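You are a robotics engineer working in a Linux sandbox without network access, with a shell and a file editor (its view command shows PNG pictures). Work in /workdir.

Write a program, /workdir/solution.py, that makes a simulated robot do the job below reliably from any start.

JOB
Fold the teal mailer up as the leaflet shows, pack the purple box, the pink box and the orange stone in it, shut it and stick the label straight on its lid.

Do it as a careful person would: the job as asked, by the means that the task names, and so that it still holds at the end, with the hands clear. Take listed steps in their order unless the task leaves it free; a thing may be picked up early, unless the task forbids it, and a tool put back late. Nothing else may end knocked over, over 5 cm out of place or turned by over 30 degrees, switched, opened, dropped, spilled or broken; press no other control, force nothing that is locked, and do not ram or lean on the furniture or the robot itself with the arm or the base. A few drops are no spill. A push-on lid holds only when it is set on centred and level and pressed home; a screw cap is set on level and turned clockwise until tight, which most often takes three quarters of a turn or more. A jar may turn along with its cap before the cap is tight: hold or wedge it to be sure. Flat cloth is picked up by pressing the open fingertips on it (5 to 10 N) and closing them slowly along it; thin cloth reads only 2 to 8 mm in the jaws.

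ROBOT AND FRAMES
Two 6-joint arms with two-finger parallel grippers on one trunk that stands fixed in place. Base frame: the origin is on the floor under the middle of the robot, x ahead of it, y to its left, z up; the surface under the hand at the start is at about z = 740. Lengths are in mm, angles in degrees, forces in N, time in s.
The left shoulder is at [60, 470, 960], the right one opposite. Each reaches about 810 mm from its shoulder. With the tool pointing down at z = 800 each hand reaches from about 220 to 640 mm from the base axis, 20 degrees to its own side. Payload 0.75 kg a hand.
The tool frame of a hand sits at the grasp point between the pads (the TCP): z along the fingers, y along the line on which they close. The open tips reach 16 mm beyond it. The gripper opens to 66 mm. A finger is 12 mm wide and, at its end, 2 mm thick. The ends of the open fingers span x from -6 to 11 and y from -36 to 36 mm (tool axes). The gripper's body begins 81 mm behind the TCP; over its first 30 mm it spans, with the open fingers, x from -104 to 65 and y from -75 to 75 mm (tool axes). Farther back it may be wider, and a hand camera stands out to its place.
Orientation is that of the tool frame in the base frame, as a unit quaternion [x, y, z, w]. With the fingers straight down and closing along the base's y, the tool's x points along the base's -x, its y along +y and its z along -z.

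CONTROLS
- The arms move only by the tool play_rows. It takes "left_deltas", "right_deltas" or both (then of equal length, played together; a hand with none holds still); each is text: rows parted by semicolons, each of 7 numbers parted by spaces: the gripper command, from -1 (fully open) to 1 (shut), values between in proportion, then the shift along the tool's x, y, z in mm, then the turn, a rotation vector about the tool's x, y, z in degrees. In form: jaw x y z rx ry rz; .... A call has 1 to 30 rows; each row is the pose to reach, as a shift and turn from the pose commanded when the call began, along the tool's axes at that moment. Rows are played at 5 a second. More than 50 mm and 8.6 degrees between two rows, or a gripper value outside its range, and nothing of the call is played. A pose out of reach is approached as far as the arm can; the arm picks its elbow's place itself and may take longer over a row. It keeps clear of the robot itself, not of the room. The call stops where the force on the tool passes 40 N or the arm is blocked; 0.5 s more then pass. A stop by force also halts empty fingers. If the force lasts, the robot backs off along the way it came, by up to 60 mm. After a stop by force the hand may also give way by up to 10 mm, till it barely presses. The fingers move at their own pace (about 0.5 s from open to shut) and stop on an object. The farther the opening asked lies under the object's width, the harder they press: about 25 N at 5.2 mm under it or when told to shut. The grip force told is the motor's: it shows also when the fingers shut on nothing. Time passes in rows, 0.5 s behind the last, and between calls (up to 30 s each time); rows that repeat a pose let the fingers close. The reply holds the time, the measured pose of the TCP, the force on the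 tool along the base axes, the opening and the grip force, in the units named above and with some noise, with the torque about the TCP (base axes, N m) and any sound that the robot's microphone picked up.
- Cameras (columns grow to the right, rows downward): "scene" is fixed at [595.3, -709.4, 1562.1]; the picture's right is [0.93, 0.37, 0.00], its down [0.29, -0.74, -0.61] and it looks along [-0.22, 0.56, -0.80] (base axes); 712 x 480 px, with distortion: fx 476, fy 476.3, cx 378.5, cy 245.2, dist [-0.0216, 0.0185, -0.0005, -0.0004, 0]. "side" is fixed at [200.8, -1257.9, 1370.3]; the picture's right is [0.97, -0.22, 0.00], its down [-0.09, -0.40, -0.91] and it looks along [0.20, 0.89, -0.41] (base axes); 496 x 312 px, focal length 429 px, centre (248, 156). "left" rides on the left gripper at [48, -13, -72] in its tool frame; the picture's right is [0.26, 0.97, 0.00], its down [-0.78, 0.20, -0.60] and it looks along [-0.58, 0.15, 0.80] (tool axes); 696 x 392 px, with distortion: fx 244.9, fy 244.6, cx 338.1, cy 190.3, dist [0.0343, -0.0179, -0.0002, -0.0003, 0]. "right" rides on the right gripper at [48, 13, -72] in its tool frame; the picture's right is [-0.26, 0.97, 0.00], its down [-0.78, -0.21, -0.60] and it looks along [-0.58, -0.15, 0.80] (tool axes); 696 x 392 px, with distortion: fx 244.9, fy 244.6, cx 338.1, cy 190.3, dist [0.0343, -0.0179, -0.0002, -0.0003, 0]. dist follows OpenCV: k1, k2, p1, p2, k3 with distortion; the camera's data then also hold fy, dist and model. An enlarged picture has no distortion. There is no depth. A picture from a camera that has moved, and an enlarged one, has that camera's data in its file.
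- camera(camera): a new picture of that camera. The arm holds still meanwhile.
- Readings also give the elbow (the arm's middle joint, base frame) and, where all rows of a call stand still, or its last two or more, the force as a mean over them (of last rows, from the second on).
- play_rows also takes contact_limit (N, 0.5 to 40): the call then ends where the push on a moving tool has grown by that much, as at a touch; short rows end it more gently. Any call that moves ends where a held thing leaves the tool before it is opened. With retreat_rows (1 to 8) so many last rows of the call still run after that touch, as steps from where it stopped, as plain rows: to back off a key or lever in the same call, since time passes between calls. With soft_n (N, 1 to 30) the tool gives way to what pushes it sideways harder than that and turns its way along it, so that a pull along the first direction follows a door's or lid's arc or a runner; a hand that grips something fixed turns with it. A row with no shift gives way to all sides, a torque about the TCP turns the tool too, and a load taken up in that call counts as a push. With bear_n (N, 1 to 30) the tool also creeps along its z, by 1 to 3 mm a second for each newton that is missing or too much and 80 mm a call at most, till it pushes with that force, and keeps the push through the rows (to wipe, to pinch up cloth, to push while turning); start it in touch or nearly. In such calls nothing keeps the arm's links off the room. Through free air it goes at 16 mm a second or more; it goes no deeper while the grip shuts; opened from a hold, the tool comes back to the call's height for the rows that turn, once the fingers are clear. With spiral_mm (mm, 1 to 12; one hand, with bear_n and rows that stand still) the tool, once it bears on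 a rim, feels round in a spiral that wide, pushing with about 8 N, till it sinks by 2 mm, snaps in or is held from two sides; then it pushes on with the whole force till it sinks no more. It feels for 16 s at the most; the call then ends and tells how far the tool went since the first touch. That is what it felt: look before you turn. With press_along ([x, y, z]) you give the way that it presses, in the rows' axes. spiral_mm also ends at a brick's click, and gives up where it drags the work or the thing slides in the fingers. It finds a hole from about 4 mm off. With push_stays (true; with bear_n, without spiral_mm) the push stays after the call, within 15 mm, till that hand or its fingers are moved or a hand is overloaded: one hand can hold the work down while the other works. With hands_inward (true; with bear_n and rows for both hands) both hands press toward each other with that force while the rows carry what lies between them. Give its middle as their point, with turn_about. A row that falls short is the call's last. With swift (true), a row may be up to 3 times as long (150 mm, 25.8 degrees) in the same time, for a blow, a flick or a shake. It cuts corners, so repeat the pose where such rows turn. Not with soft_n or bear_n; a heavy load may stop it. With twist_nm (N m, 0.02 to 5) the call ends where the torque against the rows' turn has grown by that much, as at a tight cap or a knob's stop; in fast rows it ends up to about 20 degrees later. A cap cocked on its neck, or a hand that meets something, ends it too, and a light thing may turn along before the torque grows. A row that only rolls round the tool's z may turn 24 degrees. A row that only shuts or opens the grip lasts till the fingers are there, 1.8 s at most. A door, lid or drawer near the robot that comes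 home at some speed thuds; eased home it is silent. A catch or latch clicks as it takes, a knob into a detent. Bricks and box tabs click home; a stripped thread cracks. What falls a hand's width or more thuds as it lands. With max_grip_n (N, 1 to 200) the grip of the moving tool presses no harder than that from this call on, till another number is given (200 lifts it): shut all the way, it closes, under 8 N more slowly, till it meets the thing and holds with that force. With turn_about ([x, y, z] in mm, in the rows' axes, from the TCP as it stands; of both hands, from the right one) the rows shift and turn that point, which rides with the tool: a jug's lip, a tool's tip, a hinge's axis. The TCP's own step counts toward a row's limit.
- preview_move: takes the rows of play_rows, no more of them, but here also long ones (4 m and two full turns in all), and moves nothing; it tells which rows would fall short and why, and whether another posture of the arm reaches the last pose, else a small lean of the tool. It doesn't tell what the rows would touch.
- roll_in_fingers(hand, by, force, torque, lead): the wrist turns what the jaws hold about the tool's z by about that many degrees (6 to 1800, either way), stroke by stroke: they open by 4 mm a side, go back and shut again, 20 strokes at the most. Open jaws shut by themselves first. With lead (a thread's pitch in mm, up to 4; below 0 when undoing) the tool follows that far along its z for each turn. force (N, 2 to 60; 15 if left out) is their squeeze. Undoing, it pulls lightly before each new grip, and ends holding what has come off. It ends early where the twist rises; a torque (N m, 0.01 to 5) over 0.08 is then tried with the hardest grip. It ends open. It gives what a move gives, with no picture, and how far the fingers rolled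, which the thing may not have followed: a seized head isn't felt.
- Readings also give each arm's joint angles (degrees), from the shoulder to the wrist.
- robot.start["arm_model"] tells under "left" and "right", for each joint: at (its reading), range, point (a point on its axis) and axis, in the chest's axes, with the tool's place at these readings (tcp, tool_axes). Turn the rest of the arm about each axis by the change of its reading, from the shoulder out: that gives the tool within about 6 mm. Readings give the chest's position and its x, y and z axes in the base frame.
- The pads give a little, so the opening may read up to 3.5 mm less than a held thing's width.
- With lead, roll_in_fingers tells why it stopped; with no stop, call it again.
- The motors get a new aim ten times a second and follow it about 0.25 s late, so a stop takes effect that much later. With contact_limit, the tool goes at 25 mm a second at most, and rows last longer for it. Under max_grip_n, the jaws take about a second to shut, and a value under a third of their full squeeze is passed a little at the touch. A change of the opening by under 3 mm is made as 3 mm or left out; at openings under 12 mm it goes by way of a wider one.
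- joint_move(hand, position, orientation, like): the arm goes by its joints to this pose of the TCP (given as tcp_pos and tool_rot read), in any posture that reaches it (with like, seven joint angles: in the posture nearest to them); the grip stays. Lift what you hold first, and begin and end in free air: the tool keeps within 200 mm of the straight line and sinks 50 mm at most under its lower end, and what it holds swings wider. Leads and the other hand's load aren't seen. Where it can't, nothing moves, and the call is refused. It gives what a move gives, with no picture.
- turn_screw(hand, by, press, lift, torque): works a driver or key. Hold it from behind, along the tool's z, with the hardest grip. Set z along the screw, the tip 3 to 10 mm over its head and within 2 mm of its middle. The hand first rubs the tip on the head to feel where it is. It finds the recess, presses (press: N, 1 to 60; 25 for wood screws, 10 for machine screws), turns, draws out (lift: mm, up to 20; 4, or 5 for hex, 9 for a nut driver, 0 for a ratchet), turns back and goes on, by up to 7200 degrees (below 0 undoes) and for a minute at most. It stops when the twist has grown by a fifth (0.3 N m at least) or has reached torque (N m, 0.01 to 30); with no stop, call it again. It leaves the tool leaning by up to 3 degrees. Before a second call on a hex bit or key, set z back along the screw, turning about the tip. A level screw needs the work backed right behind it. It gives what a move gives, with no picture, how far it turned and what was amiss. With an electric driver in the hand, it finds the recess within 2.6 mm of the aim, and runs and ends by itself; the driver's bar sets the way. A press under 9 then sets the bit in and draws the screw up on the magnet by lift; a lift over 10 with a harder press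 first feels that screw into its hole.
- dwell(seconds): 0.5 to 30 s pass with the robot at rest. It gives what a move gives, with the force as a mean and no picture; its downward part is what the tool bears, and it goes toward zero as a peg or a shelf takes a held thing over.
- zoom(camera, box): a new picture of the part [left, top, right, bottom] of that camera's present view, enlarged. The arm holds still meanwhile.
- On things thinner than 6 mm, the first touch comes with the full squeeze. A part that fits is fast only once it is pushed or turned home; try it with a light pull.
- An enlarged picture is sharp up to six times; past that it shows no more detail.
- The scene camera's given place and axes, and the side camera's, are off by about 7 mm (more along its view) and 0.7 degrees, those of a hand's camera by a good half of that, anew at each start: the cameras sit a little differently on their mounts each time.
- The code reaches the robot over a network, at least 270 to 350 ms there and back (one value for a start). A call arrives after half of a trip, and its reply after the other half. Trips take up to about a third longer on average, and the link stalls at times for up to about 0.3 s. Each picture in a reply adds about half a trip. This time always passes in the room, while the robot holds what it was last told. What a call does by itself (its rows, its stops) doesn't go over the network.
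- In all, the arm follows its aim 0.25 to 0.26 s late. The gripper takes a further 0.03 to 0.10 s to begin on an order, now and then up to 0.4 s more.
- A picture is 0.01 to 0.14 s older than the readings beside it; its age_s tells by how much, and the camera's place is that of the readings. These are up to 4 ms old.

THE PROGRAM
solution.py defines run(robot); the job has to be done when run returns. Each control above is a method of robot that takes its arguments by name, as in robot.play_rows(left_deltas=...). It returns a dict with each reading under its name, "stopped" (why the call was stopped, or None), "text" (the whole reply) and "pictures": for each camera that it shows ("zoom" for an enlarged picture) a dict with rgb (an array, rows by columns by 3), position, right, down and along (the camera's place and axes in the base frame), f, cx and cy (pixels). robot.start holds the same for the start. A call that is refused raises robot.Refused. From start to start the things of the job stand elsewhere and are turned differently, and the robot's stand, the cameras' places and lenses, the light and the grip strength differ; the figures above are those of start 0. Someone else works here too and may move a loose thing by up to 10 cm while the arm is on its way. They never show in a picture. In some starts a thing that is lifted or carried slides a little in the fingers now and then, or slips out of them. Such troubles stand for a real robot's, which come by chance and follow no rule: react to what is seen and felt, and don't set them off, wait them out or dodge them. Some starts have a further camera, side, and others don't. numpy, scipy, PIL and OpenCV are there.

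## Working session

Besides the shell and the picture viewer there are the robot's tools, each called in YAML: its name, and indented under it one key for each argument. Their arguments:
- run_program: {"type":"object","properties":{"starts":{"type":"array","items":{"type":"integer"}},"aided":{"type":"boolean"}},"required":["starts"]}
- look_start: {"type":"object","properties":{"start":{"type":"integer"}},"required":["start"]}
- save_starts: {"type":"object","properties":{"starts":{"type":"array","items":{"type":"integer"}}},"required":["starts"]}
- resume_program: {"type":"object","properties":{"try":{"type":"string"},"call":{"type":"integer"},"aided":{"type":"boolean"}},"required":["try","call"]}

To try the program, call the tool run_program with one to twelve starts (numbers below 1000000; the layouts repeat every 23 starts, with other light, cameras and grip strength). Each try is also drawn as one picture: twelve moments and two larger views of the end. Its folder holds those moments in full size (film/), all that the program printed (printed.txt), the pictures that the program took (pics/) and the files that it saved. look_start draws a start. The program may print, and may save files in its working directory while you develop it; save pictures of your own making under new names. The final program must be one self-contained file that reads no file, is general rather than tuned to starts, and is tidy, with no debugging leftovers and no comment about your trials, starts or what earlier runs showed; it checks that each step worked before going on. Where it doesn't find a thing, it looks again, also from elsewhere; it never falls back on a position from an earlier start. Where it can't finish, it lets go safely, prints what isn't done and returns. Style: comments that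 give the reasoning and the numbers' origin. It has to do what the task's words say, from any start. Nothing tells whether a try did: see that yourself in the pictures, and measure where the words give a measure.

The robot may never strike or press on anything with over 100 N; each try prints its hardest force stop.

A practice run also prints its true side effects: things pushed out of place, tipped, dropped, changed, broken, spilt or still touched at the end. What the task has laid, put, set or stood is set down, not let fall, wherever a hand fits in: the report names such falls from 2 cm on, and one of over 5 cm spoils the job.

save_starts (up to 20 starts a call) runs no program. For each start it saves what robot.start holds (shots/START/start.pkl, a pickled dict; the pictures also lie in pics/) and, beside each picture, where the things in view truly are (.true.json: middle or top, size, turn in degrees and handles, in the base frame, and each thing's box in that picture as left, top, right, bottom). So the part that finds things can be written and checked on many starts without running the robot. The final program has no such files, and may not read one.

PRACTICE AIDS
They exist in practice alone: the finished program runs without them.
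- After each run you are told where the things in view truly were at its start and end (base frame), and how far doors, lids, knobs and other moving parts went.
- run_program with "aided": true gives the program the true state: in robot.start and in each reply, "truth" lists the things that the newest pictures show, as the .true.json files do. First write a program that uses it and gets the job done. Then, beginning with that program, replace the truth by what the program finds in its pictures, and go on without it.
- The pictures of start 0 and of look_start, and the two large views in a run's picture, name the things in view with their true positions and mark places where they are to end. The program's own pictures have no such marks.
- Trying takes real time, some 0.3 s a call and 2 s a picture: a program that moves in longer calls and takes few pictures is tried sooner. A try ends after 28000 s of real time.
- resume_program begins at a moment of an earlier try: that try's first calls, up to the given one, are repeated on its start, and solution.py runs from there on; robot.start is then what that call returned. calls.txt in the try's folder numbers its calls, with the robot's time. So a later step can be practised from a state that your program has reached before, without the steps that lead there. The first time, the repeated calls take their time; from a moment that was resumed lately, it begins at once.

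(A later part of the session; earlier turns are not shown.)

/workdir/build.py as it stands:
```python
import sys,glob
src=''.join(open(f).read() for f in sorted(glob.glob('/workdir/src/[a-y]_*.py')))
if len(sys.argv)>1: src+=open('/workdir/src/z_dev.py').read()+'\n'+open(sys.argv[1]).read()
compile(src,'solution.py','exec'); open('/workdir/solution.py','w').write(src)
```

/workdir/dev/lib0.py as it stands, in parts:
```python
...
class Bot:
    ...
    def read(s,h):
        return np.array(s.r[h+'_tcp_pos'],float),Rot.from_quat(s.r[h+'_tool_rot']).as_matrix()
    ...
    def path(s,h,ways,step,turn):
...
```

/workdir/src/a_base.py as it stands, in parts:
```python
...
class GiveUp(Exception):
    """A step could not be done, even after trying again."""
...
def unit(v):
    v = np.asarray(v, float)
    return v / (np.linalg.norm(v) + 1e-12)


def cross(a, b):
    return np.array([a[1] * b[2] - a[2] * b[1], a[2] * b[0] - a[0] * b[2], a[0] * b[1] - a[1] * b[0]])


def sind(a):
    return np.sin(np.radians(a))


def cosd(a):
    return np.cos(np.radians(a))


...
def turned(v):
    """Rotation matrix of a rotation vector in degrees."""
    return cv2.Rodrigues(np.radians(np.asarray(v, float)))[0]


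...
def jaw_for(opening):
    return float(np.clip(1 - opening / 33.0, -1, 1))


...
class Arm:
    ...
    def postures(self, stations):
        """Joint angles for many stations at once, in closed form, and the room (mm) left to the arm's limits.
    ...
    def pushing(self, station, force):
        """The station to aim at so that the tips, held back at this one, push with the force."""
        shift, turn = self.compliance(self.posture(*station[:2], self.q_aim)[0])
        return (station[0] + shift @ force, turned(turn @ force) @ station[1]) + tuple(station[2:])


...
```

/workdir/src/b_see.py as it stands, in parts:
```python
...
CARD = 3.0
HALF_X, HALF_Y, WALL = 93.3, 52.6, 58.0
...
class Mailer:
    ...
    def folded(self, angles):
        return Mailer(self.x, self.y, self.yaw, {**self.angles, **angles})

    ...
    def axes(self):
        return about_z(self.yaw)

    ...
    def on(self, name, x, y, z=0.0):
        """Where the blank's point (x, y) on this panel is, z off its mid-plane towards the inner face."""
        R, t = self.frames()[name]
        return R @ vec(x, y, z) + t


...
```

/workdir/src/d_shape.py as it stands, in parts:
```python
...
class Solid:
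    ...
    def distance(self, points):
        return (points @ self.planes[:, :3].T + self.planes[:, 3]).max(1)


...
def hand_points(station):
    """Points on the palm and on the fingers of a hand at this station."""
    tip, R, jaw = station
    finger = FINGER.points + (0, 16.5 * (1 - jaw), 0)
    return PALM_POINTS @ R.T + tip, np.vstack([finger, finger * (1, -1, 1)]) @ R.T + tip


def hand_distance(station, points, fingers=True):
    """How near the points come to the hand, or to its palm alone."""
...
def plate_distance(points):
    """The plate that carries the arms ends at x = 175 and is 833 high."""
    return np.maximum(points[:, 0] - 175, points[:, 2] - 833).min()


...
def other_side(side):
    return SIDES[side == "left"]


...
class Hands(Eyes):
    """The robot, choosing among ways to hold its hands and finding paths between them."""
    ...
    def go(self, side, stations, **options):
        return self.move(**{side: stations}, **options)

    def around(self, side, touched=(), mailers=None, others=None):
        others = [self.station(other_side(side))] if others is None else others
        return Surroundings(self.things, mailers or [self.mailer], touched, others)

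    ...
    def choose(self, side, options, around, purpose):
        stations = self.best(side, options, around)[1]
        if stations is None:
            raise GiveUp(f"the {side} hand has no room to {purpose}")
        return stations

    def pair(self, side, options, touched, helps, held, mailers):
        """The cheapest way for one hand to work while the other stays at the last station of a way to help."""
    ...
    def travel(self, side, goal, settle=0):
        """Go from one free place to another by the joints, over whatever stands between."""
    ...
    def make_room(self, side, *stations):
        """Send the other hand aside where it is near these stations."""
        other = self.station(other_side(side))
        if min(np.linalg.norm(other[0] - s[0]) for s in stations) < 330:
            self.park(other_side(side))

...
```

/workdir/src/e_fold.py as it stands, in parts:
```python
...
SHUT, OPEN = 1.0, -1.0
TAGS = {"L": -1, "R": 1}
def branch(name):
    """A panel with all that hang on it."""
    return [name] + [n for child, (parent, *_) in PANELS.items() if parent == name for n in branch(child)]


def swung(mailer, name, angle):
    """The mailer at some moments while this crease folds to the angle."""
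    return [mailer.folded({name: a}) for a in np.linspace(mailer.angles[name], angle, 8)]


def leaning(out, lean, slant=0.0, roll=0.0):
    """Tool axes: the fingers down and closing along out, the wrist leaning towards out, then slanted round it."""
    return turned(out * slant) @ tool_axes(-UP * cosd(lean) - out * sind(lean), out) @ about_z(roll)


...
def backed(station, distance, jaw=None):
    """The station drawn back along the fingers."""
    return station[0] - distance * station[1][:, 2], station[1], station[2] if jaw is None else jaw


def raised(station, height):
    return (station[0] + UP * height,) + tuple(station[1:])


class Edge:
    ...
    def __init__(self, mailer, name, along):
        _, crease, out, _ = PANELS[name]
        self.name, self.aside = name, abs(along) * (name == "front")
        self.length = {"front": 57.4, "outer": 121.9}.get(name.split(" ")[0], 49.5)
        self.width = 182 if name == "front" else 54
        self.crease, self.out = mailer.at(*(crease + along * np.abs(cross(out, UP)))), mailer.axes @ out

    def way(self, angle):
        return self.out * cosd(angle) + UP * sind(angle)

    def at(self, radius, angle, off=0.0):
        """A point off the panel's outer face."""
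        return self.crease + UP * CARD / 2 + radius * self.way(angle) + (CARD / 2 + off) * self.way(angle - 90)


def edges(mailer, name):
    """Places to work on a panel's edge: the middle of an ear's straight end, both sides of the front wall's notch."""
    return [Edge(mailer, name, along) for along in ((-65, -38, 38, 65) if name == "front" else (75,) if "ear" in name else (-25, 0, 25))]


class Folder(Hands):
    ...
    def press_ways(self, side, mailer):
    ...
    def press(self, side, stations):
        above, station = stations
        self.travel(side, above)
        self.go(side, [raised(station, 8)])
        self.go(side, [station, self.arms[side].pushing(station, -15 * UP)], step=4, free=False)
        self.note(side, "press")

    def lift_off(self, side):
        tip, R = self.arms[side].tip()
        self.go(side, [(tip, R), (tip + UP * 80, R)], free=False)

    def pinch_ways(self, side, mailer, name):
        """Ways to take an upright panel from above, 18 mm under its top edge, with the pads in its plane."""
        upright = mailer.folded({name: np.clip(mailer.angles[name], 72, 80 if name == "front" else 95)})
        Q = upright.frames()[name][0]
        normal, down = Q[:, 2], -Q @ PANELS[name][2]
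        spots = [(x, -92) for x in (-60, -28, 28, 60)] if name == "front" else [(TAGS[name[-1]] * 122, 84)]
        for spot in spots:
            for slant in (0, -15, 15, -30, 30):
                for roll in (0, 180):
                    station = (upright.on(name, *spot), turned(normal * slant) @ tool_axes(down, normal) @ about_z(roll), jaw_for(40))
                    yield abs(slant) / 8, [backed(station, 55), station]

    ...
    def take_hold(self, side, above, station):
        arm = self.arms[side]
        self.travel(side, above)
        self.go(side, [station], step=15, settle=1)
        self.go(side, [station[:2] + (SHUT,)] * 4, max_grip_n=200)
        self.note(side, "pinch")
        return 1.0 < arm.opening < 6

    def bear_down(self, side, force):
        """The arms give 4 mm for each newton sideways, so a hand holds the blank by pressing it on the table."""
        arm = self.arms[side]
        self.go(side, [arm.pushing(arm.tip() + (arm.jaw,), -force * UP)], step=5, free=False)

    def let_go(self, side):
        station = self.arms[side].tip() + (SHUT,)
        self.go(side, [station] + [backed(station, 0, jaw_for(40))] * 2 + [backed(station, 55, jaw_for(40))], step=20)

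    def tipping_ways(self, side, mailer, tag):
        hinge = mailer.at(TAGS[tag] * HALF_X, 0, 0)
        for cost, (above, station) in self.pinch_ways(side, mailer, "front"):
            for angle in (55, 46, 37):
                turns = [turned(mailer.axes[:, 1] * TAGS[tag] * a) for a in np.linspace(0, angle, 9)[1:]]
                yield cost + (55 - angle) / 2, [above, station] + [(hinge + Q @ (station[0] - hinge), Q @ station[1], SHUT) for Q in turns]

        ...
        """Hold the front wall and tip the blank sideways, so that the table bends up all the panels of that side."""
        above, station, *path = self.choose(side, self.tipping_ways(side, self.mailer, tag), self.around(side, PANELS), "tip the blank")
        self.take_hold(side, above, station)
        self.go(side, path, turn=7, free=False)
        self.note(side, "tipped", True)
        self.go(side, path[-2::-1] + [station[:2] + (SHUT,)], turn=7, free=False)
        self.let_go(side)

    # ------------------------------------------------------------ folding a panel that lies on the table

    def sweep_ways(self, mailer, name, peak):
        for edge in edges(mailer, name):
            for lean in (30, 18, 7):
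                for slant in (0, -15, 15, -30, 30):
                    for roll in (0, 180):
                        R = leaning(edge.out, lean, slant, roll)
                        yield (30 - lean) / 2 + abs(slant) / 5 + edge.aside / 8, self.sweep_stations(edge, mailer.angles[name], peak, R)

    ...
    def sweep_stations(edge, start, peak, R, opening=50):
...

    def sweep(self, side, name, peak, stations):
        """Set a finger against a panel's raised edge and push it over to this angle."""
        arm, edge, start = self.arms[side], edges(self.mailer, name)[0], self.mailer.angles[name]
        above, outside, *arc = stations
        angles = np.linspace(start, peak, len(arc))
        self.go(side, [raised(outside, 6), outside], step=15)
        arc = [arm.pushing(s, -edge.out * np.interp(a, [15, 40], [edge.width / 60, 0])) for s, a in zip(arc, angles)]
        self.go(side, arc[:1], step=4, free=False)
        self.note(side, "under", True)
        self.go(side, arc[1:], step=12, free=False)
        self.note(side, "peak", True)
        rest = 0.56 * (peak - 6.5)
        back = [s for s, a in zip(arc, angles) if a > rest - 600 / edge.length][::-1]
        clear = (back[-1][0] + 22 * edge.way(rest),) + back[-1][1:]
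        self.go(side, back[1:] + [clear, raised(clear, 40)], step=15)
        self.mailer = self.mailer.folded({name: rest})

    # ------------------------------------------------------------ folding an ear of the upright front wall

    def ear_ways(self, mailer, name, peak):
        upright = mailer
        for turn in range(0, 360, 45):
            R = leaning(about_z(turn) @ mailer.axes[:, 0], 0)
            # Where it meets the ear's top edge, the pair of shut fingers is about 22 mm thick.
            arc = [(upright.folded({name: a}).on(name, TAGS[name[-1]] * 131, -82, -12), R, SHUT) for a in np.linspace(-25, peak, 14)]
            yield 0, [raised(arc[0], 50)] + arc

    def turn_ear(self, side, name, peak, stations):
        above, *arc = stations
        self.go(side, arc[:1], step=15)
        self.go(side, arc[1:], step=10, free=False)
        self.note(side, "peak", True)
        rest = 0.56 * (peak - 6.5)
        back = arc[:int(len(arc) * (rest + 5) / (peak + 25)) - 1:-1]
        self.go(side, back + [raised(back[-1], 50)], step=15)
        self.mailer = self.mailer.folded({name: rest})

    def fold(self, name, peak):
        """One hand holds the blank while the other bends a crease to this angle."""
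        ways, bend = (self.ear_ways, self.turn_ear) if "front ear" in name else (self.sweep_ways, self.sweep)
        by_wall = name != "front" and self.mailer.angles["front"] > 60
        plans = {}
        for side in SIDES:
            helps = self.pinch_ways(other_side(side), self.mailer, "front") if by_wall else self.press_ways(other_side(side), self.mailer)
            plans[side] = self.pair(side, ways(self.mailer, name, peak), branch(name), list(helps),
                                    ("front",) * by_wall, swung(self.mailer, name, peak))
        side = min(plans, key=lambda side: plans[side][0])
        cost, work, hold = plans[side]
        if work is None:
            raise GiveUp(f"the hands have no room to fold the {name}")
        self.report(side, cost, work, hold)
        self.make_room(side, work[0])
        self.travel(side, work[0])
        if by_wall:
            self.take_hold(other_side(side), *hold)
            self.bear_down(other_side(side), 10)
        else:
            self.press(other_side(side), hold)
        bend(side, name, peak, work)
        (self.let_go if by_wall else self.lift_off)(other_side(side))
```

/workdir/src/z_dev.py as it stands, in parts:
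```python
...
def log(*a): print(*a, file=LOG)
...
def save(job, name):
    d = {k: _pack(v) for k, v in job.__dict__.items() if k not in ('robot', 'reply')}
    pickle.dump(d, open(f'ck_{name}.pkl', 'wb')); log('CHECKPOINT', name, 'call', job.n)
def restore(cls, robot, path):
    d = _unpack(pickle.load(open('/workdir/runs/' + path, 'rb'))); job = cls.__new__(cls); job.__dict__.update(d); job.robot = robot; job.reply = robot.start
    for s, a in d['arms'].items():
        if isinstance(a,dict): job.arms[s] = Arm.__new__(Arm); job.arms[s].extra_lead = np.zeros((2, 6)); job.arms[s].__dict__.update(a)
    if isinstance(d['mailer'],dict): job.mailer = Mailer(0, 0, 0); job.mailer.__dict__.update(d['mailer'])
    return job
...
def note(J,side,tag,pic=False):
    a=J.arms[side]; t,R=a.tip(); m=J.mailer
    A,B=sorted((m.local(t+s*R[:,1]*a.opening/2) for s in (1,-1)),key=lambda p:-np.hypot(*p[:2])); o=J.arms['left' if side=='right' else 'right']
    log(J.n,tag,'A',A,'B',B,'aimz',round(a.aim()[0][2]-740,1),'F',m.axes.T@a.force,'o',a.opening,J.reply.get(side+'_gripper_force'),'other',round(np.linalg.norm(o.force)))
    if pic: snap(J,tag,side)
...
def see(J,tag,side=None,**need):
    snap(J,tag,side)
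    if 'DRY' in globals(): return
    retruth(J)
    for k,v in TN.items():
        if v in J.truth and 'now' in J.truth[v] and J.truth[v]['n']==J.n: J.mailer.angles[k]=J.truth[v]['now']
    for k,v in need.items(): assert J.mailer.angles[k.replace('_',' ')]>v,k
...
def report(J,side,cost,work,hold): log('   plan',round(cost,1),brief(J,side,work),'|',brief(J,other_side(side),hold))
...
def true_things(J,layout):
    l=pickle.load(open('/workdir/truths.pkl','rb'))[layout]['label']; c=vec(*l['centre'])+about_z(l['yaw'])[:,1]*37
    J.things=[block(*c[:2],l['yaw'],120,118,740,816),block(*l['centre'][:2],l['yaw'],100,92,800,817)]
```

View /workdir/m.png

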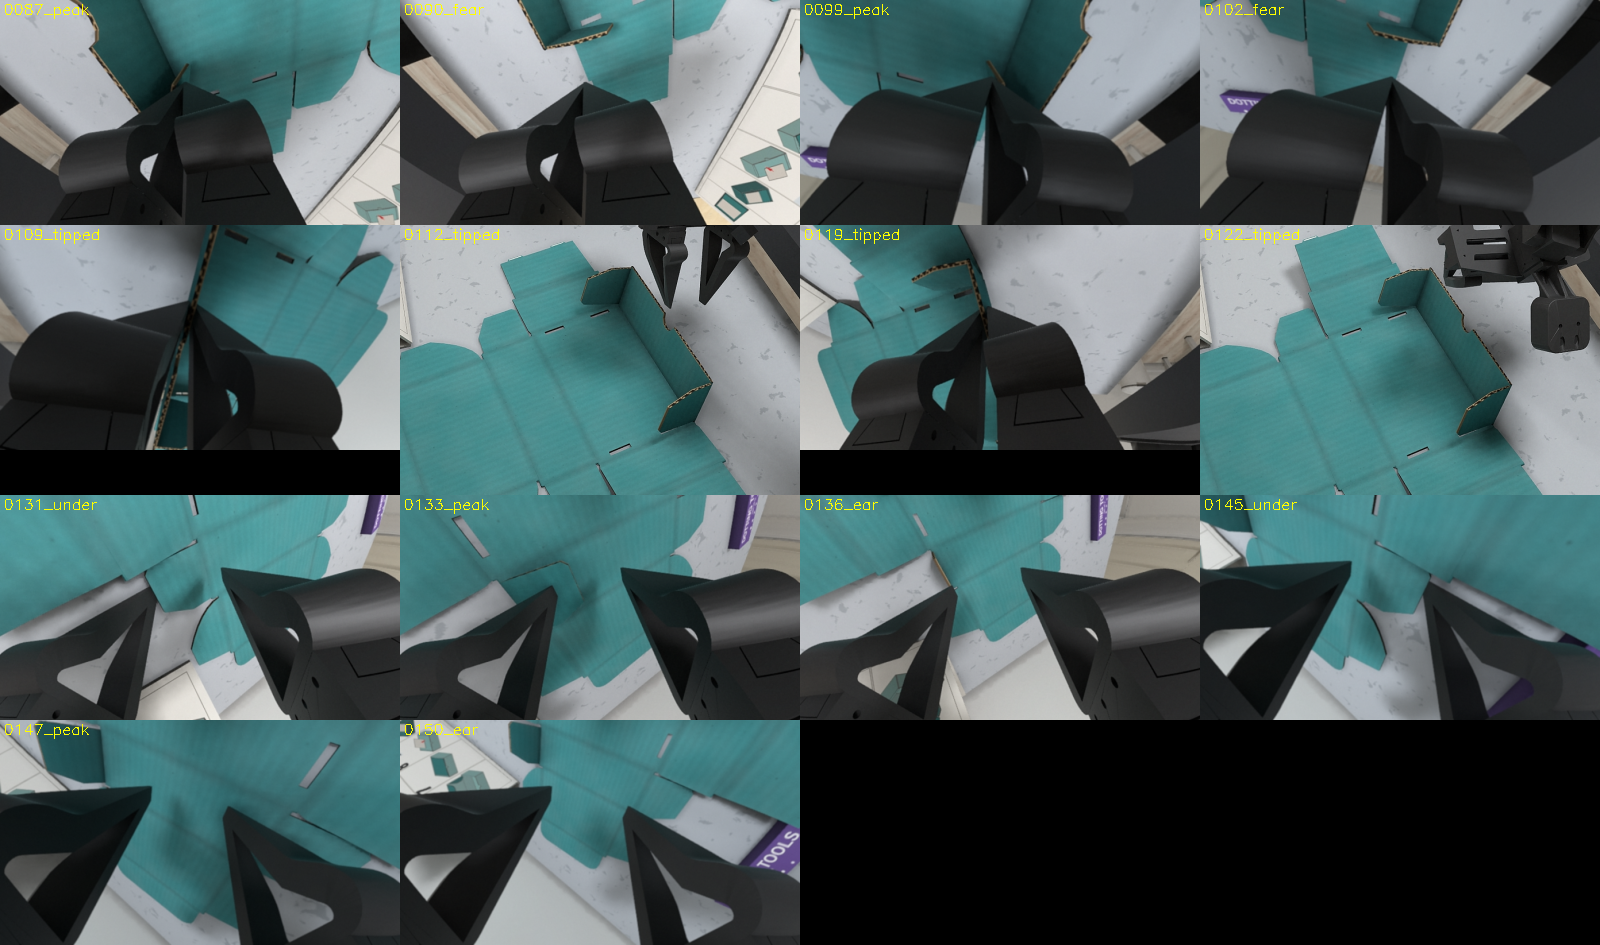

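```bash
cd /workdir; python3 - <<'E'
s=open('src/e_fold.py').read()
a=s.index('    def tipping_ways(');b=s.index('    # ------------------------------------------------------------ folding a panel that lies')
s=s[:a]+'''    def hoisted(self, side):
        """The station of a hand on the front wall once it has lifted the blank by 8 degrees about the flap's end."""
        tip, R = self.arms[side].tip()
        hinge, Q = self.mailer.at(0, 264, 0), turned(self.mailer.axes[:, 0] * -8)
        return hinge + Q @ (tip - hinge), Q @ R, SHUT

'''+s[b:]
a=s.index('    def sweep(self');b=s.index('    # ------------------------------------------------------------ folding an ear')
s=s[:a]+'''    def sweep(self, side, name, peak, stations, holder=None):
        """Set a finger against a panel's edge and push it over to this angle.

        A holder on the front wall first lifts the blank, so that the finger gets under an edge that lies flat."""
        arm, edge = self.arms[side], edges(self.mailer, name)[0]
        above, outside, *arc = stations
        angles = np.linspace(edge.start, peak, len(arc))
        if holder:
            down = self.arms[holder].tip() + (SHUT,)
            self.go(holder, [self.hoisted(holder)], step=12, free=False)
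        self.go(side, [raised(outside, 6), outside], step=15)
        arc = [arm.pushing(s, -edge.out * np.interp(a, [15, 40], [edge.width / 60, 0])) for s, a in zip(arc, angles)]
        self.go(side, arc[:1], step=4, free=False)
        self.note(side, "under", True)
        if holder:
            self.go(holder, [down], step=8, free=False)
            self.bear_down(holder, 10)
            self.note(side, "down", True)
        self.go(side, arc[1:], step=12, free=False)
        self.note(side, "peak", True)
        rest = rest_after(peak)
        back = [s for s, a in zip(arc, angles) if a > rest - 600 / edge.length][::-1]
        clear = (back[-1][0] + 22 * edge.way(rest),) + back[-1][1:]
        self.go(side, back[1:] + [clear, raised(clear, 40)], step=15)
        self.mailer = self.mailer.folded({name: rest})

'''+s[b:]
s=s.replace("self.sweep_stations(edge, mailer.angles[name], peak, R)","self.sweep_stations(edge, edge.start, peak, R)")
s=s.replace('''        self.crease, self.out = mailer.at''','''        self.start = max(mailer.angles[name], np.degrees(13 / self.length))      # where a finger fits under it
        self.crease, self.out = mailer.at''')
s=s.replace("        rest = 0.56 * (peak - 6.5)\n        back = arc[","        rest = rest_after(peak)\n        back = arc[")
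s=s.replace('''def swung(''','''def rest_after(peak):
    """The angle that a crease springs back to, as measured on the ears and walls."""
    return 0.56 * (peak - 6.5)


def swung(''')
s=s.replace('''    def turn_ear(self, side, name, peak, stations):
        above, *arc = stations
''','''    def turn_ear(self, side, name, peak, stations, holder):
        above, *arc = stations
        self.bear_down(holder, 10)
''')
s=s.replace('''            self.bear_down(other_side(side), 10)
''','')
s=s.replace("bend(side, name, peak, work)","bend(side, name, peak, work, other_side(side) if by_wall else None)")
s+='''
    # ------------------------------------------------------------ raising the back wall, rolling the sides

    def raise_ways(self, mailer, tag):
        """Ways to pinch a back ear and swing the back wall up by it. The ear turns between the pads."""
        s, name = TAGS[tag], "back ear " + tag
        square = mailer.folded({name: 88})
        for lean in (28, 20, 36):
            for first in (0, 15):
                for outward in (0, 12):
                    for roll in (0, 180):
                        stations = []
                        for angle in np.linspace(mailer.angles["back"], 89, 13):
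                            R = turned(mailer.axes[:, 0] * np.interp(angle, [20, 85], [first, lean])) @ leaning(s * mailer.axes[:, 0], outward, 0, roll)
                            stations.append((square.folded({"back": angle}).on(name, s * 122, 84), R, SHUT))
                        grip = stations[0][:2] + (jaw_for(40),)
                        yield first / 10 + outward / 2 + abs(lean - 28) / 8, [backed(grip, 55), grip] + stations

    def raise_back(self, side, tag):
        other, arm = other_side(side), self.arms[side]
        cost, work, hold = self.pair(side, self.raise_ways(self.mailer, tag), ["back ear " + tag], list(self.press_ways(other, self.mailer)),
                                     (), swung(self.mailer, "back", 90))
        if work is None:
            raise GiveUp("the hands have no room to raise the back wall")
        self.report(side, cost, work, hold)
        above, grip, *arc = work
        self.make_room(side, above)
        self.take_hold(side, above, grip)
        self.press(other, hold)
        hinge = self.mailer.at(0, HALF_Y, CARD / 2)
        arc = [arm.pushing(s, 2.2 * unit(cross(self.mailer.axes[:, 0], s[0] - hinge))) for s in arc]
        self.go(side, arc[:7], step=6, free=False, max_grip_n=10)
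        self.note(side, "half", True)
        self.go(side, arc[7:], step=6, free=False)
        self.note(side, "up", True)
        self.mailer = self.mailer.folded({"back": 90})
        self.bear_down(side, 8)
        self.lift_off(other)

    def roll_ways(self, mailer, tag):
        for along in (0, -12):
            for slant in (10, 18, 26):
                for lean in (30, 20):
                    for roll in (0, 180):
                        yield abs(along) / 6 + slant / 8 + (30 - lean) / 4, self.roll_stations(mailer, tag, along, slant, lean, roll)

    @staticmethod
    def roll_stations(mailer, tag, along, slant, lean, roll):
        """The inner fingertip pushes the side up, over and down inside; the outer one comes down behind the wall."""
        s = TAGS[tag]
        out = s * mailer.axes[:, 0]

        def station(x, z, lean, opening):
            R = leaning(out, lean, s * slant, roll)
            return mailer.at(s * x, along, z) + R[:, 1] * np.sign(R[:, 1] @ out) * opening / 2, R, jaw_for(opening)

        stations = []
        for angle in np.linspace(mailer.angles["outer " + tag] - 6, 80, 5):
            # The edge slides on the finger's back, which is 11 mm from the pad there.
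            x, z = HALF_X + 122 * cosd(angle), 122 * sind(angle)
            stations.append(station(x + 12 / cosd(lean) - 22 * sind(lean), z - 22 * cosd(lean), lean, 50))
        for angle in np.linspace(0, 90, 7):
            x, z = 91 - 42 * sind(angle) + 3 * cosd(angle), 60 + 42 * cosd(angle) + 2.5 * sind(angle)
            stations.append(station(x, z, np.interp(angle, [0, 90], [lean, 20]), 50))
        for angle in (15, 30, 42, 54, 66, 78):
            x, z = 85 - 37 * cosd(angle), 61 - 37 * sind(angle)
            tilt = np.interp(angle, [0, 66], [20, 0])
            stations.append(station(x, z, tilt, (95.5 - x) / cosd(tilt)))
        stations.append(stations[-1][:2] + (SHUT,))
        return [raised(stations[0], 50)] + stations

    def roll(self, side, tag):
        touched = branch("outer " + tag) + ["front ear " + tag, "back ear " + tag]
        above, *path = self.choose(side, self.roll_ways(self.mailer, tag), self.around(side, touched), "roll a side wall")
        self.travel(side, above)
        self.go(side, path[:1], step=15)
        for part in (path[1:6], path[6:9], path[9:12], path[12:14], path[14:16], path[16:18]):
            self.go(side, part, step=7, free=False)
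            self.note(side, "roll", True)
        self.go(side, path[-1:] * 5, free=False, max_grip_n=15)
        self.note(side, "squeeze", True)
        self.let_go(side)
'''
open('src/e_fold.py','w').write(s)
E
cat > x.py <<'E'
def run(robot):
    J=restore(Folder,robot,'050_start22/ck_fears.pkl'); true_things(J,22)
    for side,tag in (('right','R'),('left','L')):
        J.fold('back ear '+tag,164); see(J,'ear',side,**{'back_ear_'+tag:60})
    save(J,'bears')
    for side,tag in (('left','L'),('right','R')):
        J.fold('outer '+tag,82); see(J,'outer',side,**{'outer_'+tag:30})
    save(J,'outers')
    J.raise_back('left','L'); see(J,'back',back=80)
    save(J,'back')
    J.roll('right','R'); see(J,'rolled')
E
python3 build.py x.py && time python3 dry.py 22 -v | grep -v ' A \[' | cut -c1-250
```

```text
   plan 0.4 r room 40 at [121.  75.  16.] z [-0.5, 0.0, -0.87] x [0.0, -1.0, -0.0] | l room 75 at [-28. -65.  39.] z [0.0, 0.31, -0.95] x [-1.0, 0.0, 0.0]
   plan 0.7 l room 54 at [-121.   75.   16.] z [0.5, -0.0, -0.87] x [0.0, -1.0, 0.0] | r room 82 at [ 28. -65.  39.] z [0.0, 0.31, -0.95] x [1.0, 0.0, 0.0]
CHECKPOINT bears call 136
   plan 0.7 l room 64 at [-198.   25.   16.] z [0.5, -0.0, -0.87] x [0.0, -1.0, 0.0] | r room 82 at [ 28. -65.  39.] z [0.0, 0.31, -0.95] x [1.0, 0.0, 0.0]
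   plan 6.6 r room 90 at [198.  25.  10.] z [-0.31, -0.0, -0.95] x [0.0, -1.0, -0.0] | l room 75 at [-28. -65.  39.] z [0.0, 0.31, -0.95] x [-1.0, 0.0, 0.0]
CHECKPOINT outers call 169
   plan 54.1 l room 30 at [-91.  84.  33.] z [0.0, 0.0, -1.0] x [-0.0, -1.0, 0.0] | r room 45 at [ 35. -20.   4.] z [-0.42, 0.04, -0.91] x [0.1, 1.0, 0.0]
CHECKPOINT back call 184
Traceback (most recent call last):
  File "/workdir/dry.py", line 28, in <module>
    try: G['run'](Fake()); print('dry run ok')
         ~~~~~~~~^^^^^^^^
  File "/workdir/solution.py", line 1437, in run
    J.roll('right','R'); see(J,'rolled')
    ~~~~~~^^^^^^^^^^^^^
  File "/workdir/solution.py", line 1308, in roll
    above, *path = self.choose(side, self.roll_ways(self.mailer, tag), self.around(side, touched), "roll a side wall")
                   ~~~~~~~~~~~^^^^^^^^^^^^^^^^^^^^^^^^^^^^^^^^^^^^^^^^^^^^^^^^^^^^^^^^^^^^^^^^^^^^^^^^^^^^^^^^^^^^^^^^
  File "/workdir/solution.py", line 1419, in _logged
    st=_choose(self,side,options,around,purpose); log('   plan',purpose,brief(self,side,st),'gap',round(min(around.clearance(s) for s in some(st))),'n',len(st)); return st
  File "/workdir/solution.py", line 914, in choose
    raise GiveUp(f"the {side} hand has no room to {purpose}")
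<run_path>.GiveUp: the right hand has no room to roll a side wall

real	0m9.602s
user	0m7.841s
sys	0m0.196s
```

```bash
cd /workdir; cat >> src/z_dev.py <<'E'
def why(J,side,options,around,top=12):
    a=J.arms[side]; rows=[]
    for k,(c,st) in enumerate(options):
        q,room=a.postures(st); gaps=[]
        for s in st:
            palm,f=hand_points(s); h=np.vstack([palm,f])
            g={'table':palm[:,2].min()-743,'plate':plate_distance(h),'card':hand_distance(s,around.points),'thing':min([t.distance(h).min() for t in around.things]+[99]),'hand':min([min(hand_distance(o,h),hand_distance(s,np.vstack(hand_points(o))))-4 for o in around.others]+[99])}
            gaps.append(g)
        w={n:(round(min(g[n] for g in gaps)),int(np.argmin([g[n] for g in gaps]))) for n in gaps[0] if min(g[n] for g in gaps)<20}
        R=J.mailer.axes.T@st[-1][1]
        rows.append((-min([room.min()]+[v[0] for v in w.values()]),k,f"c {c:.0f} room {room.min():.0f}@{room.argmin()} q {q[room.argmin()].round()} z {R[:,2].round(2).tolist()} x {R[:,0].round(1).tolist()} {w}"))
    for r in sorted(rows)[:top]: log(r[1],r[2])
_choose2=Hands.choose
def _why(self,side,options,around,purpose):
    options=list(options)
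    try: return _choose2(self,side,options,around,purpose)
    except GiveUp: why(self,side,options,around); raise
Hands.choose=_why
E
python3 build.py x.py && time python3 dry.py 22 -v 2>&1| grep -v ' A \[' | cut -c1-250 | sed -n 7,22p
```

```text
   plan 54.1 l room 30 at [-91.  84.  33.] z [0.0, 0.0, -1.0] x [-0.0, -1.0, 0.0] | r room 45 at [ 35. -20.   4.] z [-0.42, 0.04, -0.91] x [0.1, 1.0, 0.0]
CHECKPOINT back call 184
17 c 4 room 29@7 q [ 42.  22. 110.  37.  20.   0.] z [0.0, 0.31, -0.95] x [0.0, -1.0, -0.3] {'card': (-10, 15), 'thing': (-8, 1), 'hand': (20, 17)}
19 c 7 room 14@1 q [ 31.  21. 123.  42.  15. -16.] z [0.0, 0.31, -0.95] x [0.0, -1.0, -0.3] {'card': (-10, 15), 'thing': (11, 1), 'hand': (20, 17)}
9 c 3 room 1@7 q [ 43.  22. 113.  43.  10.  -8.] z [0.0, 0.44, -0.9] x [0.0, -0.9, -0.4] {'card': (-5, 14), 'thing': (-12, 1), 'hand': (20, 17)}
21 c 5 room -3@7 q [ 44.  21. 115.  44.   9.  -9.] z [0.0, 0.44, -0.9] x [0.0, -0.9, -0.4] {'card': (-1, 1), 'thing': (-12, 1), 'hand': (20, 17)}
11 c 6 room -12@1 q [ 32.  21. 126.  77.   6. -53.] z [0.0, 0.44, -0.9] x [0.0, -0.9, -0.4] {'card': (-5, 14), 'thing': (6, 1), 'hand': (20, 17)}
8 c 3 room -2@8 q [  45.   23.  111.   27.    9. -171.] z [0.0, 0.44, -0.9] x [0.0, 0.9, 0.4] {'card': (-3, 1), 'thing': (-13, 1), 'hand': (20, 17)}
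20 c 5 room -5@7 q [ 44.  21. 116.  46.   8. 169.] z [0.0, 0.44, -0.9] x [0.0, 0.9, 0.4] {'card': (-4, 1), 'thing': (-13, 1), 'hand': (20, 17)}
10 c 6 room -13@1 q [ 32.  21. 127.  85.   6. 119.] z [0.0, 0.44, -0.9] x [0.0, 0.9, 0.4] {'card': (6, 1), 'thing': (4, 1), 'hand': (20, 17)}
23 c 8 room -14@1 q [ 33.  20. 128.  88.   5. -63.] z [0.0, 0.44, -0.9] x [0.0, -0.9, -0.4] {'card': (4, 13), 'thing': (6, 1), 'hand': (20, 17)}
12 c 3 room -16@6 q [ 38.  23. 108.  42.  29. 177.] z [0.0, 0.17, -0.98] x [0.0, 1.0, 0.2] {'card': (3, 1), 'thing': (-4, 1), 'hand': (20, 17)}
22 c 8 room -16@2 q [ 36.  18. 127.  54.   5. 154.] z [0.0, 0.44, -0.9] x [0.0, 0.9, 0.4] {'card': (8, 1), 'thing': (4, 1), 'hand': (20, 17)}
0 c 1 room -17@6 q [ 37.  25. 106.  41.  30. 178.] z [0.0, 0.17, -0.98] x [0.0, 1.0, 0.2] {'card': (2, 12), 'thing': (-3, 1), 'hand': (20, 17)}

Traceback (most recent call last):
real	0m9.717s
user	0m7.741s
sys	0m0.125s
```

```bash
cd /workdir; grep -o -h -E "'front': 1[3-9][0-9]" runs/*/log.txt | sort | uniq -c; grep -E "'front': 1[3-9][0-9]" runs/*/log.txt | cut -c1-220; grep -B3 -A3 -E "'front': 1[5-9][0-9]" runs/*/log.txt | cut -c1-240 | head -40
```

```text
      1 'front': 135
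      1 'front': 145
runs/046_start22/log.txt:77 peak T: [398.0, -4.0, 741.0] -84.0 0 {'Rfront ear': -2, 'Lfront ear': -3, 'front': 135}
runs/047_start22/log.txt:74 peak T: [393.0, -3.0, 741.0] -88.0 0 {'Rfront ear': -22, 'Lfront ear': -22, 'front': 145}
```

```bash
cd /workdir; ls runs | tr '\n' ' '; ls runs/047_start22; grep -l -E "front" runs/*/log.txt | tr '\n' ' '; grep -h -E "front[ _a-z']*[: ]+ ?1[4-9][0-9]" runs/*/log.txt runs/*/printed.txt | cut -c1-200 | head -20; grep -E "^ *7[0-4]" runs/047_start22/calls.txt | cut -c1-300
```

```text
003_start2 004_start0 005_start8 006_start3 007_start3 008_start22 009_start22 010_start22 011_start22 012_start22 013_start22 014_start22 015_start22 016_start22 017_start22 018_start22 019_start22 020_start22 021_start22 022_start22 023_start22 024_start22 025_start22 026_start22 027_start22 028_start22 029_start22 030_start22 031_start22 032_start22 033_start22 034_start22 035_start22 036_start22 037_start22 038_start22 039_start22 040_start22 041_start22 042_start22 043_start22 044_start22 045_start22 046_start22 047_start22 048_start22 049_start22 050_start22 calls.txt
ck_front.pkl
film
film.png
log.txt
pics
printed.txt
s
solution.py
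runs/010_start22/log.txt runs/011_start22/log.txt runs/015_start22/log.txt runs/017_start22/log.txt runs/018_start22/log.txt runs/019_start22/log.txt runs/023_start22/log.txt runs/027_start22/log.txt runs/034_start22/log.txt runs/035_start22/log.txt runs/036_start22/log.txt runs/038_start22/log.txt runs/040_start22/log.txt runs/042_start22/log.txt runs/044_start22/log.txt runs/045_start22/log.txt runs/046_start22/log.txt runs/047_start22/log.txt runs/048_start22/log.txt runs/049_start22/log.txt runs/050_start22/log.txt 59 pk150 T: [358.0, -23.0, 742.0] -94.0 0 {'Lfront ear': 155}
104 max T: [358.0, -23.0, 741.0] -94.0 0 {'Lfront ear': 172}
CHECKPOINT front call 141
135 peak T: [410.0, -2.0, 742.0] -86.0 0 {'Rinner': -1, 'Rwall top': 15, 'Rfront ear': 26, 'Lfront ear': 159, 'front': 91, 'Lback ear': 83}
74 peak T: [393.0, -3.0, 741.0] -88.0 0 {'Rfront ear': -22, 'Lfront ear': -22, 'front': 145}
87 peak T: [398.0, 1.0, 742.0] -84.0 0 {'Rfront ear': 155, 'Lfront ear': -10, 'front': 74}
99 peak T: [402.0, 0.0, 742.0] -86.0 0 {'Rfront ear': 83, 'Lfront ear': 154, 'front': 72}
70 157.1 s play_rows
71 159.0 s play_rows
72 159.4 s camera
73 163.9 s play_rows
74 164.3 s camera
```

```bash
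cd /workdir; for r in 017 018 019 023; do echo == $r; grep -E "front'" runs/${r}_start22/log.txt | cut -c1-200 | head -14; done
```

```text
== 017
== 018
== 019
== 023
```

```bash
cd /workdir; grep -E "'front': [0-9]+" runs/*/log.txt | sed -E "s/T: .*'front'/ front/" | cut -c1-90 | awk -F: '{print}' | head -60; grep -h -n -E "front" runs/027_start22/solution.py | tail -5
```

```text
runs/034_start22/log.txt:71 a7  front: 3}
runs/036_start22/log.txt:91 peak  front: 6, 'Lback ear': 93, 'back': 2}
runs/040_start22/log.txt:65 up  front: 7}
runs/040_start22/log.txt:67 raked  front: 7}
runs/040_start22/log.txt:75 under  front: 7}
runs/040_start22/log.txt:77 peak  front: 7}
runs/040_start22/log.txt:79 front  front: 7}
runs/042_start22/log.txt:65 up  front: 39}
runs/042_start22/log.txt:67 raked  front: 15}
runs/042_start22/log.txt:71 flat  front: 12}
runs/042_start22/log.txt:81 up  front: 51}
runs/042_start22/log.txt:83 raked  front: 22}
runs/042_start22/log.txt:87 flat  front: 17}
runs/042_start22/log.txt:98 up  front: 54}
runs/042_start22/log.txt:100 raked  front: 25}
runs/042_start22/log.txt:104 flat  front: 12}
runs/042_start22/log.txt:115 up  front: 51}
runs/042_start22/log.txt:117 raked  front: 21}
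runs/042_start22/log.txt:121 flat  front: 12}
runs/042_start22/log.txt:130 up  front: 50}
runs/042_start22/log.txt:132 raked  front: 20}
runs/042_start22/log.txt:136 flat  front: 12}
runs/042_start22/log.txt:149 up  front: 51}
runs/042_start22/log.txt:151 raked  front: 21}
runs/042_start22/log.txt:155 flat  front: 15}
runs/044_start22/log.txt:63 up  front: 37}
runs/044_start22/log.txt:65 raked  front: 14}
runs/044_start22/log.txt:75 under  front: 15}
runs/044_start22/log.txt:77 peak  front: 15}
runs/044_start22/log.txt:79 front  front: 15}
runs/045_start22/log.txt:63 up  front: 43}
runs/045_start22/log.txt:65 raked  front: 17, 'back': -1}
runs/045_start22/log.txt:75 under  front: 37}
runs/045_start22/log.txt:77 peak  front: 43, 'Lback ear': 20, 'back': 9}
runs/045_start22/log.txt:79 front  front: 21, 'Lback ear': 20, 'back': 2}
runs/046_start22/log.txt:63 up  front: 38}
runs/046_start22/log.txt:65 raked  front: 14}
runs/046_start22/log.txt:75 under  front: 7}
runs/046_start22/log.txt:77 peak  front: 135}
runs/046_start22/log.txt:79 front  front: 72}
runs/046_start22/log.txt:92 under  front: 89}
runs/046_start22/log.txt:94 peak  front: 89}
runs/046_start22/log.txt:96 ear  front: 89}
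runs/046_start22/log.txt:100 peak  front: 93}
runs/046_start22/log.txt:102 fear  front: 90}
runs/046_start22/log.txt:109 under  front: 90}
runs/046_start22/log.txt:111 peak  front: 89}
runs/046_start22/log.txt:113 side  front: 89}
runs/046_start22/log.txt:127 under  front: 90, 'Lback ear': 13}
runs/046_start22/log.txt:129 peak  front: 90, 'Lback ear': 157}
runs/046_start22/log.txt:131 ear  front: 90, 'Lback ear': 83}
runs/046_start22/log.txt:135 peak  front: 91, 'Lback ear': 83}
runs/046_start22/log.txt:137 fear  front: 90}
runs/046_start22/log.txt:144 under  front: 91, 'Lback ear': 83}
runs/046_start22/log.txt:146 peak  front: 91, 'Lback ear': 83}
runs/046_start22/log.txt:148 side  front: 91, 'Lback ear': 83}
runs/047_start22/log.txt:63 up  front: 38}
runs/047_start22/log.txt:65 raked  front: 14}
runs/047_start22/log.txt:72 under  front: 14}
runs/047_start22/log.txt:74 peak  front: 145}
390:        "front": ("floor", (0, -HALF_Y), (0, -1), mirrored([(0, -100), (7, -103), (10, -110), (91, -110), (91, -HALF_Y)])),
398:                ("front ear", "front", 90.0, [(x, -y) for x, y in ear]),
951:    fold('right',Edge('front wall',(50,-52.6),(0,-1),57.4),-15,1,172)
952:    J.lift_off('left'); J.move(left=[J.rest('left')],right=[J.rest('right')]); snap(J,'front'); save(J,'front')
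```

```bash
cd /workdir; python3 - <<'E'
s=open('src/e_fold.py').read()
a=s.index('    def roll_ways(');b=s.index('    def roll(self')
s=s[:a]+'''    def roll_ways(self, mailer, tag):
        for along in (0, -10, -20):
            for slant in (0, 8, 16, 24, 32):
                for lean in (12, 4):
                    for roll in (0, 180):
                        yield abs(along) / 4 + slant / 6 + (12 - lean) / 4, self.roll_stations(mailer, tag, along, slant, lean, roll)

    @staticmethod
    def roll_stations(mailer, tag, along, slant, lean, roll):
        """The inner fingertip pushes the side up, over and down inside; the outer one comes down behind the wall."""
        s = TAGS[tag]
        out = s * mailer.axes[:, 0]

        def station(x, z, lean, opening):
            R = leaning(out, lean, s * slant, roll)
            return mailer.at(s * x, along, z) + R[:, 1] * np.sign(R[:, 1] @ out) * opening / 2, R, jaw_for(opening)

        stations = []
        for angle in np.linspace(mailer.angles["outer " + tag] - 6, 80, 5):
            # The edge slides on the finger's back, which is 11 mm from the pad there.
            x, z = HALF_X + 122 * cosd(angle), 122 * sind(angle)
            stations.append(station(x + 12 / cosd(lean) - 22 * sind(lean), z - 22 * cosd(lean), lean, 20))
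        for angle in np.linspace(0, 90, 7):
            x, z = 91 - 42 * sind(angle) + 3 * cosd(angle), 60 + 42 * cosd(angle) + 2.5 * sind(angle)
            stations.append(station(x, z, lean, np.interp(angle, [0, 45], [30, 62])))
        for angle, spare in ((15, 12), (30, 3), (42, 0), (54, 0), (66, 0), (78, 0)):
            x, z = 85 - 37 * cosd(angle), 61 - 37 * sind(angle)
            tilt = np.interp(angle, [15, 66], [lean, 0])
            stations.append(station(x, z, tilt, (95.5 + spare - x) / cosd(tilt)))
        stations.append(stations[-1][:2] + (SHUT,))
        return [raised(stations[0], 50)] + stations

'''+s[b:]
s=s.replace('''np.clip(mailer.angles[name], 72, 80 if name == "front" else 95)''','''80 if name == "front" else np.clip(mailer.angles[name], 72, 95)''')
open('src/e_fold.py','w').write(s)
E
python3 build.py x.py && time python3 dry.py 22 -v 2>&1| grep -v ' A \[' | cut -c1-250 | head -22
```

```text
dry run ok
   plan 0.5 r room 40 at [121.  75.  16.] z [-0.5, 0.0, -0.87] x [0.0, -1.0, -0.0] | l room 71 at [-28. -59.  40.] z [-0.0, 0.17, -0.98] x [-1.0, -0.0, -0.0]
   plan 0.9 l room 54 at [-121.   75.   16.] z [0.5, -0.0, -0.87] x [0.0, -1.0, 0.0] | r room 75 at [ 28. -59.  40.] z [-0.0, 0.17, -0.98] x [1.0, 0.0, 0.0]
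CHECKPOINT bears call 136
   plan 1.2 l room 64 at [-198.   25.   16.] z [0.5, -0.0, -0.87] x [0.0, -1.0, 0.0] | r room 89 at [ 60. -59.  40.] z [-0.0, 0.17, -0.98] x [1.0, 0.0, 0.0]
   plan 7.1 r room 90 at [198.  25.  10.] z [-0.31, -0.0, -0.95] x [0.0, -1.0, -0.0] | l room 86 at [-60. -59.  40.] z [-0.0, 0.17, -0.98] x [-1.0, -0.0, -0.0]
CHECKPOINT outers call 169
   plan 54.1 l room 30 at [-91.  84.  33.] z [0.0, 0.0, -1.0] x [-0.0, -1.0, 0.0] | r room 45 at [ 35. -20.   4.] z [-0.42, 0.04, -0.91] x [0.1, 1.0, 0.0]
CHECKPOINT back call 184
   plan roll a side wall r room 31 at [209.  -9.  49.] z [-0.21, 0.27, -0.94] x [-0.0, 1.0, 0.3] gap 19 n 20

real	0m8.376s
user	0m7.915s
sys	0m0.192s
```

resume_program:
  try: "runs/050_start22"
  call: 102
  aided: true

```text
start 22: the program crashed; ended at 451 s after 87 calls; force stops 0; side effects: parcel left back ear is still touched; picture: runs/051_start22/film.png
truly, at the start (base frame, mm): teal mailer middle [352.0, -22.0, 741.0], turned -92.0 degrees; purple box middle [481.0, 242.0, 748.0], turned -166.0 degrees; teal mailer inside top [356.0, -22.0, 743.0], turned -92.0 degrees; pink box middle [259.0, -388.0, 748.0], turned -93.0 degrees; orange stone middle [404.0, -512.0, 749.0], turned -100.0 degrees; label middle [342.0, -363.0, 815.0], turned -90.0 degrees; label feeder middle [379.0, -364.0, 777.0], turned -90.0 degrees; teal mailer right inner wall middle [347.0, -209.0, 741.0], turned to 0.0 degrees (shut 90.0, open 0.0); teal mailer front wall middle [271.0, -20.0, 741.0], turned to -0.0 degrees (shut 90.0, open 0.0); teal mailer right wall top middle [348.0, -177.0, 741.0], turned to 0.0 degrees (shut 90.0, open 0.0); teal mailer left front ear middle [275.0, 93.0, 741.0], turned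 to -0.0 degrees (shut 90.0, open 0.0); teal mailer left outer wall middle [355.0, 100.0, 741.0], turned to -0.0 degrees (shut 90.0, open 0.0); teal mailer right outer wall middle [349.0, -145.0, 741.0], turned to -0.0 degrees (shut 90.0, open 0.0); teal mailer left wall top middle [356.0, 133.0, 741.0], turned to 0.0 degrees (shut 90.0, open 0.0); teal mailer right front ear middle [269.0, -133.0, 741.0], turned to -0.0 degrees (shut 90.0, open 0.0); teal mailer back wall middle [434.0, -24.0, 741.0], turned to -0.0 degrees (shut 90.0, open 0.0)
truly, at the end (base frame, mm): teal mailer middle [405.0, 7.0, 742.0], turned -79.0 degrees; purple box middle [493.0, 248.0, 748.0], turned -164.0 degrees; teal mailer inside top [409.0, 8.0, 743.0], turned -79.0 degrees; pink box middle [259.0, -388.0, 748.0], turned -93.0 degrees; orange stone middle [404.0, -512.0, 749.0], turned -100.0 degrees; label middle [342.0, -363.0, 815.0], turned -90.0 degrees; teal mailer left back ear middle [462.0, 111.0, 768.0], turned to 87.0 degrees (shut 90.0, open 0.0); teal mailer right front ear middle [387.0, -91.0, 774.0], turned to 83.0 degrees (shut 90.0, open 0.0); teal mailer left outer wall middle [382.0, 122.0, 758.0], turned to 34.5 degrees (shut 90.0, open 0.0); teal mailer front wall middle [347.0, -5.0, 769.0], turned to 76.4 degrees (shut 90.0, open 0.0); teal mailer left wall top middle [376.0, 148.0, 776.0], turned to 1.2 degrees (shut 90.0, open 0.0); teal mailer left lid wing middle [542.0, 140.0, 757.0], turned to 0.2 degrees (shut 90.0, open 0.0); teal mailer back wall middle [485.0, 23.0, 746.0], turned to 8.3 degrees (shut 90.0, open 0.0); teal mailer left inner wall middle [371.0, 173.0, 795.0], turned to 1.2 degrees (shut 90.0, open 0.0); teal mailer right outer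 wall middle [428.0, -109.0, 757.0], turned to 33.2 degrees (shut 90.0, open 0.0); teal mailer left front ear middle [350.0, 91.0, 774.0], turned to 82.3 degrees (shut 90.0, open 0.0)
truly, parts that move: teal mailer right inner wall turns from 90 (shut) to 0 (open) degrees: 0 at the start, -0.9 to 8.4 on the way, 1.3 at the end; teal mailer front wall turns from 90 (shut) to 0 (open) degrees: -0 at the start, -0 to 82.6 on the way, 76.4 at the end; teal mailer right wall top turns from 90 (shut) to 0 (open) degrees: 0 at the start, -2.1 to 11.4 on the way, 3.3 at the end; teal mailer left front ear turns from 90 (shut) to 0 (open) degrees: -0 at the start, -9.7 to 153.6 on the way, 82.3 at the end; teal mailer left outer wall turns from 90 (shut) to 0 (open) degrees: -0 at the start, -5.5 to 75.4 on the way, 34.5 at the end; teal mailer right outer wall turns from 90 (shut) to 0 (open) degrees: -0 at the start, -11.9 to 71.3 on the way, 33.2 at the end; teal mailer left wall top turns from 90 (shut) to 0 (open) degrees: 0 at the start, -1.8 to 8 on the way, 1.2 at the end; teal mailer right front ear turns from 90 (shut) to 0 (open) degrees: -0 at the start, -9.7 to 154.6 on the way, 83 at the end
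Traceback (most recent call last):
  File "solution.py", line 1453, in run
    J.raise_back('left','L'); see(J,'back',back=80)
                              ~~~^^^^^^^^^^^^^^^^^^
  File "solution.py", line 1411, in see
    for k,v in need.items(): assert J.mailer.angles[k.replace('_',' ')]>v,k
                                    ^^^^^^^^^^^^^^^^^^^^^^^^^^^^^^^^^^^^^
AssertionError: back
```

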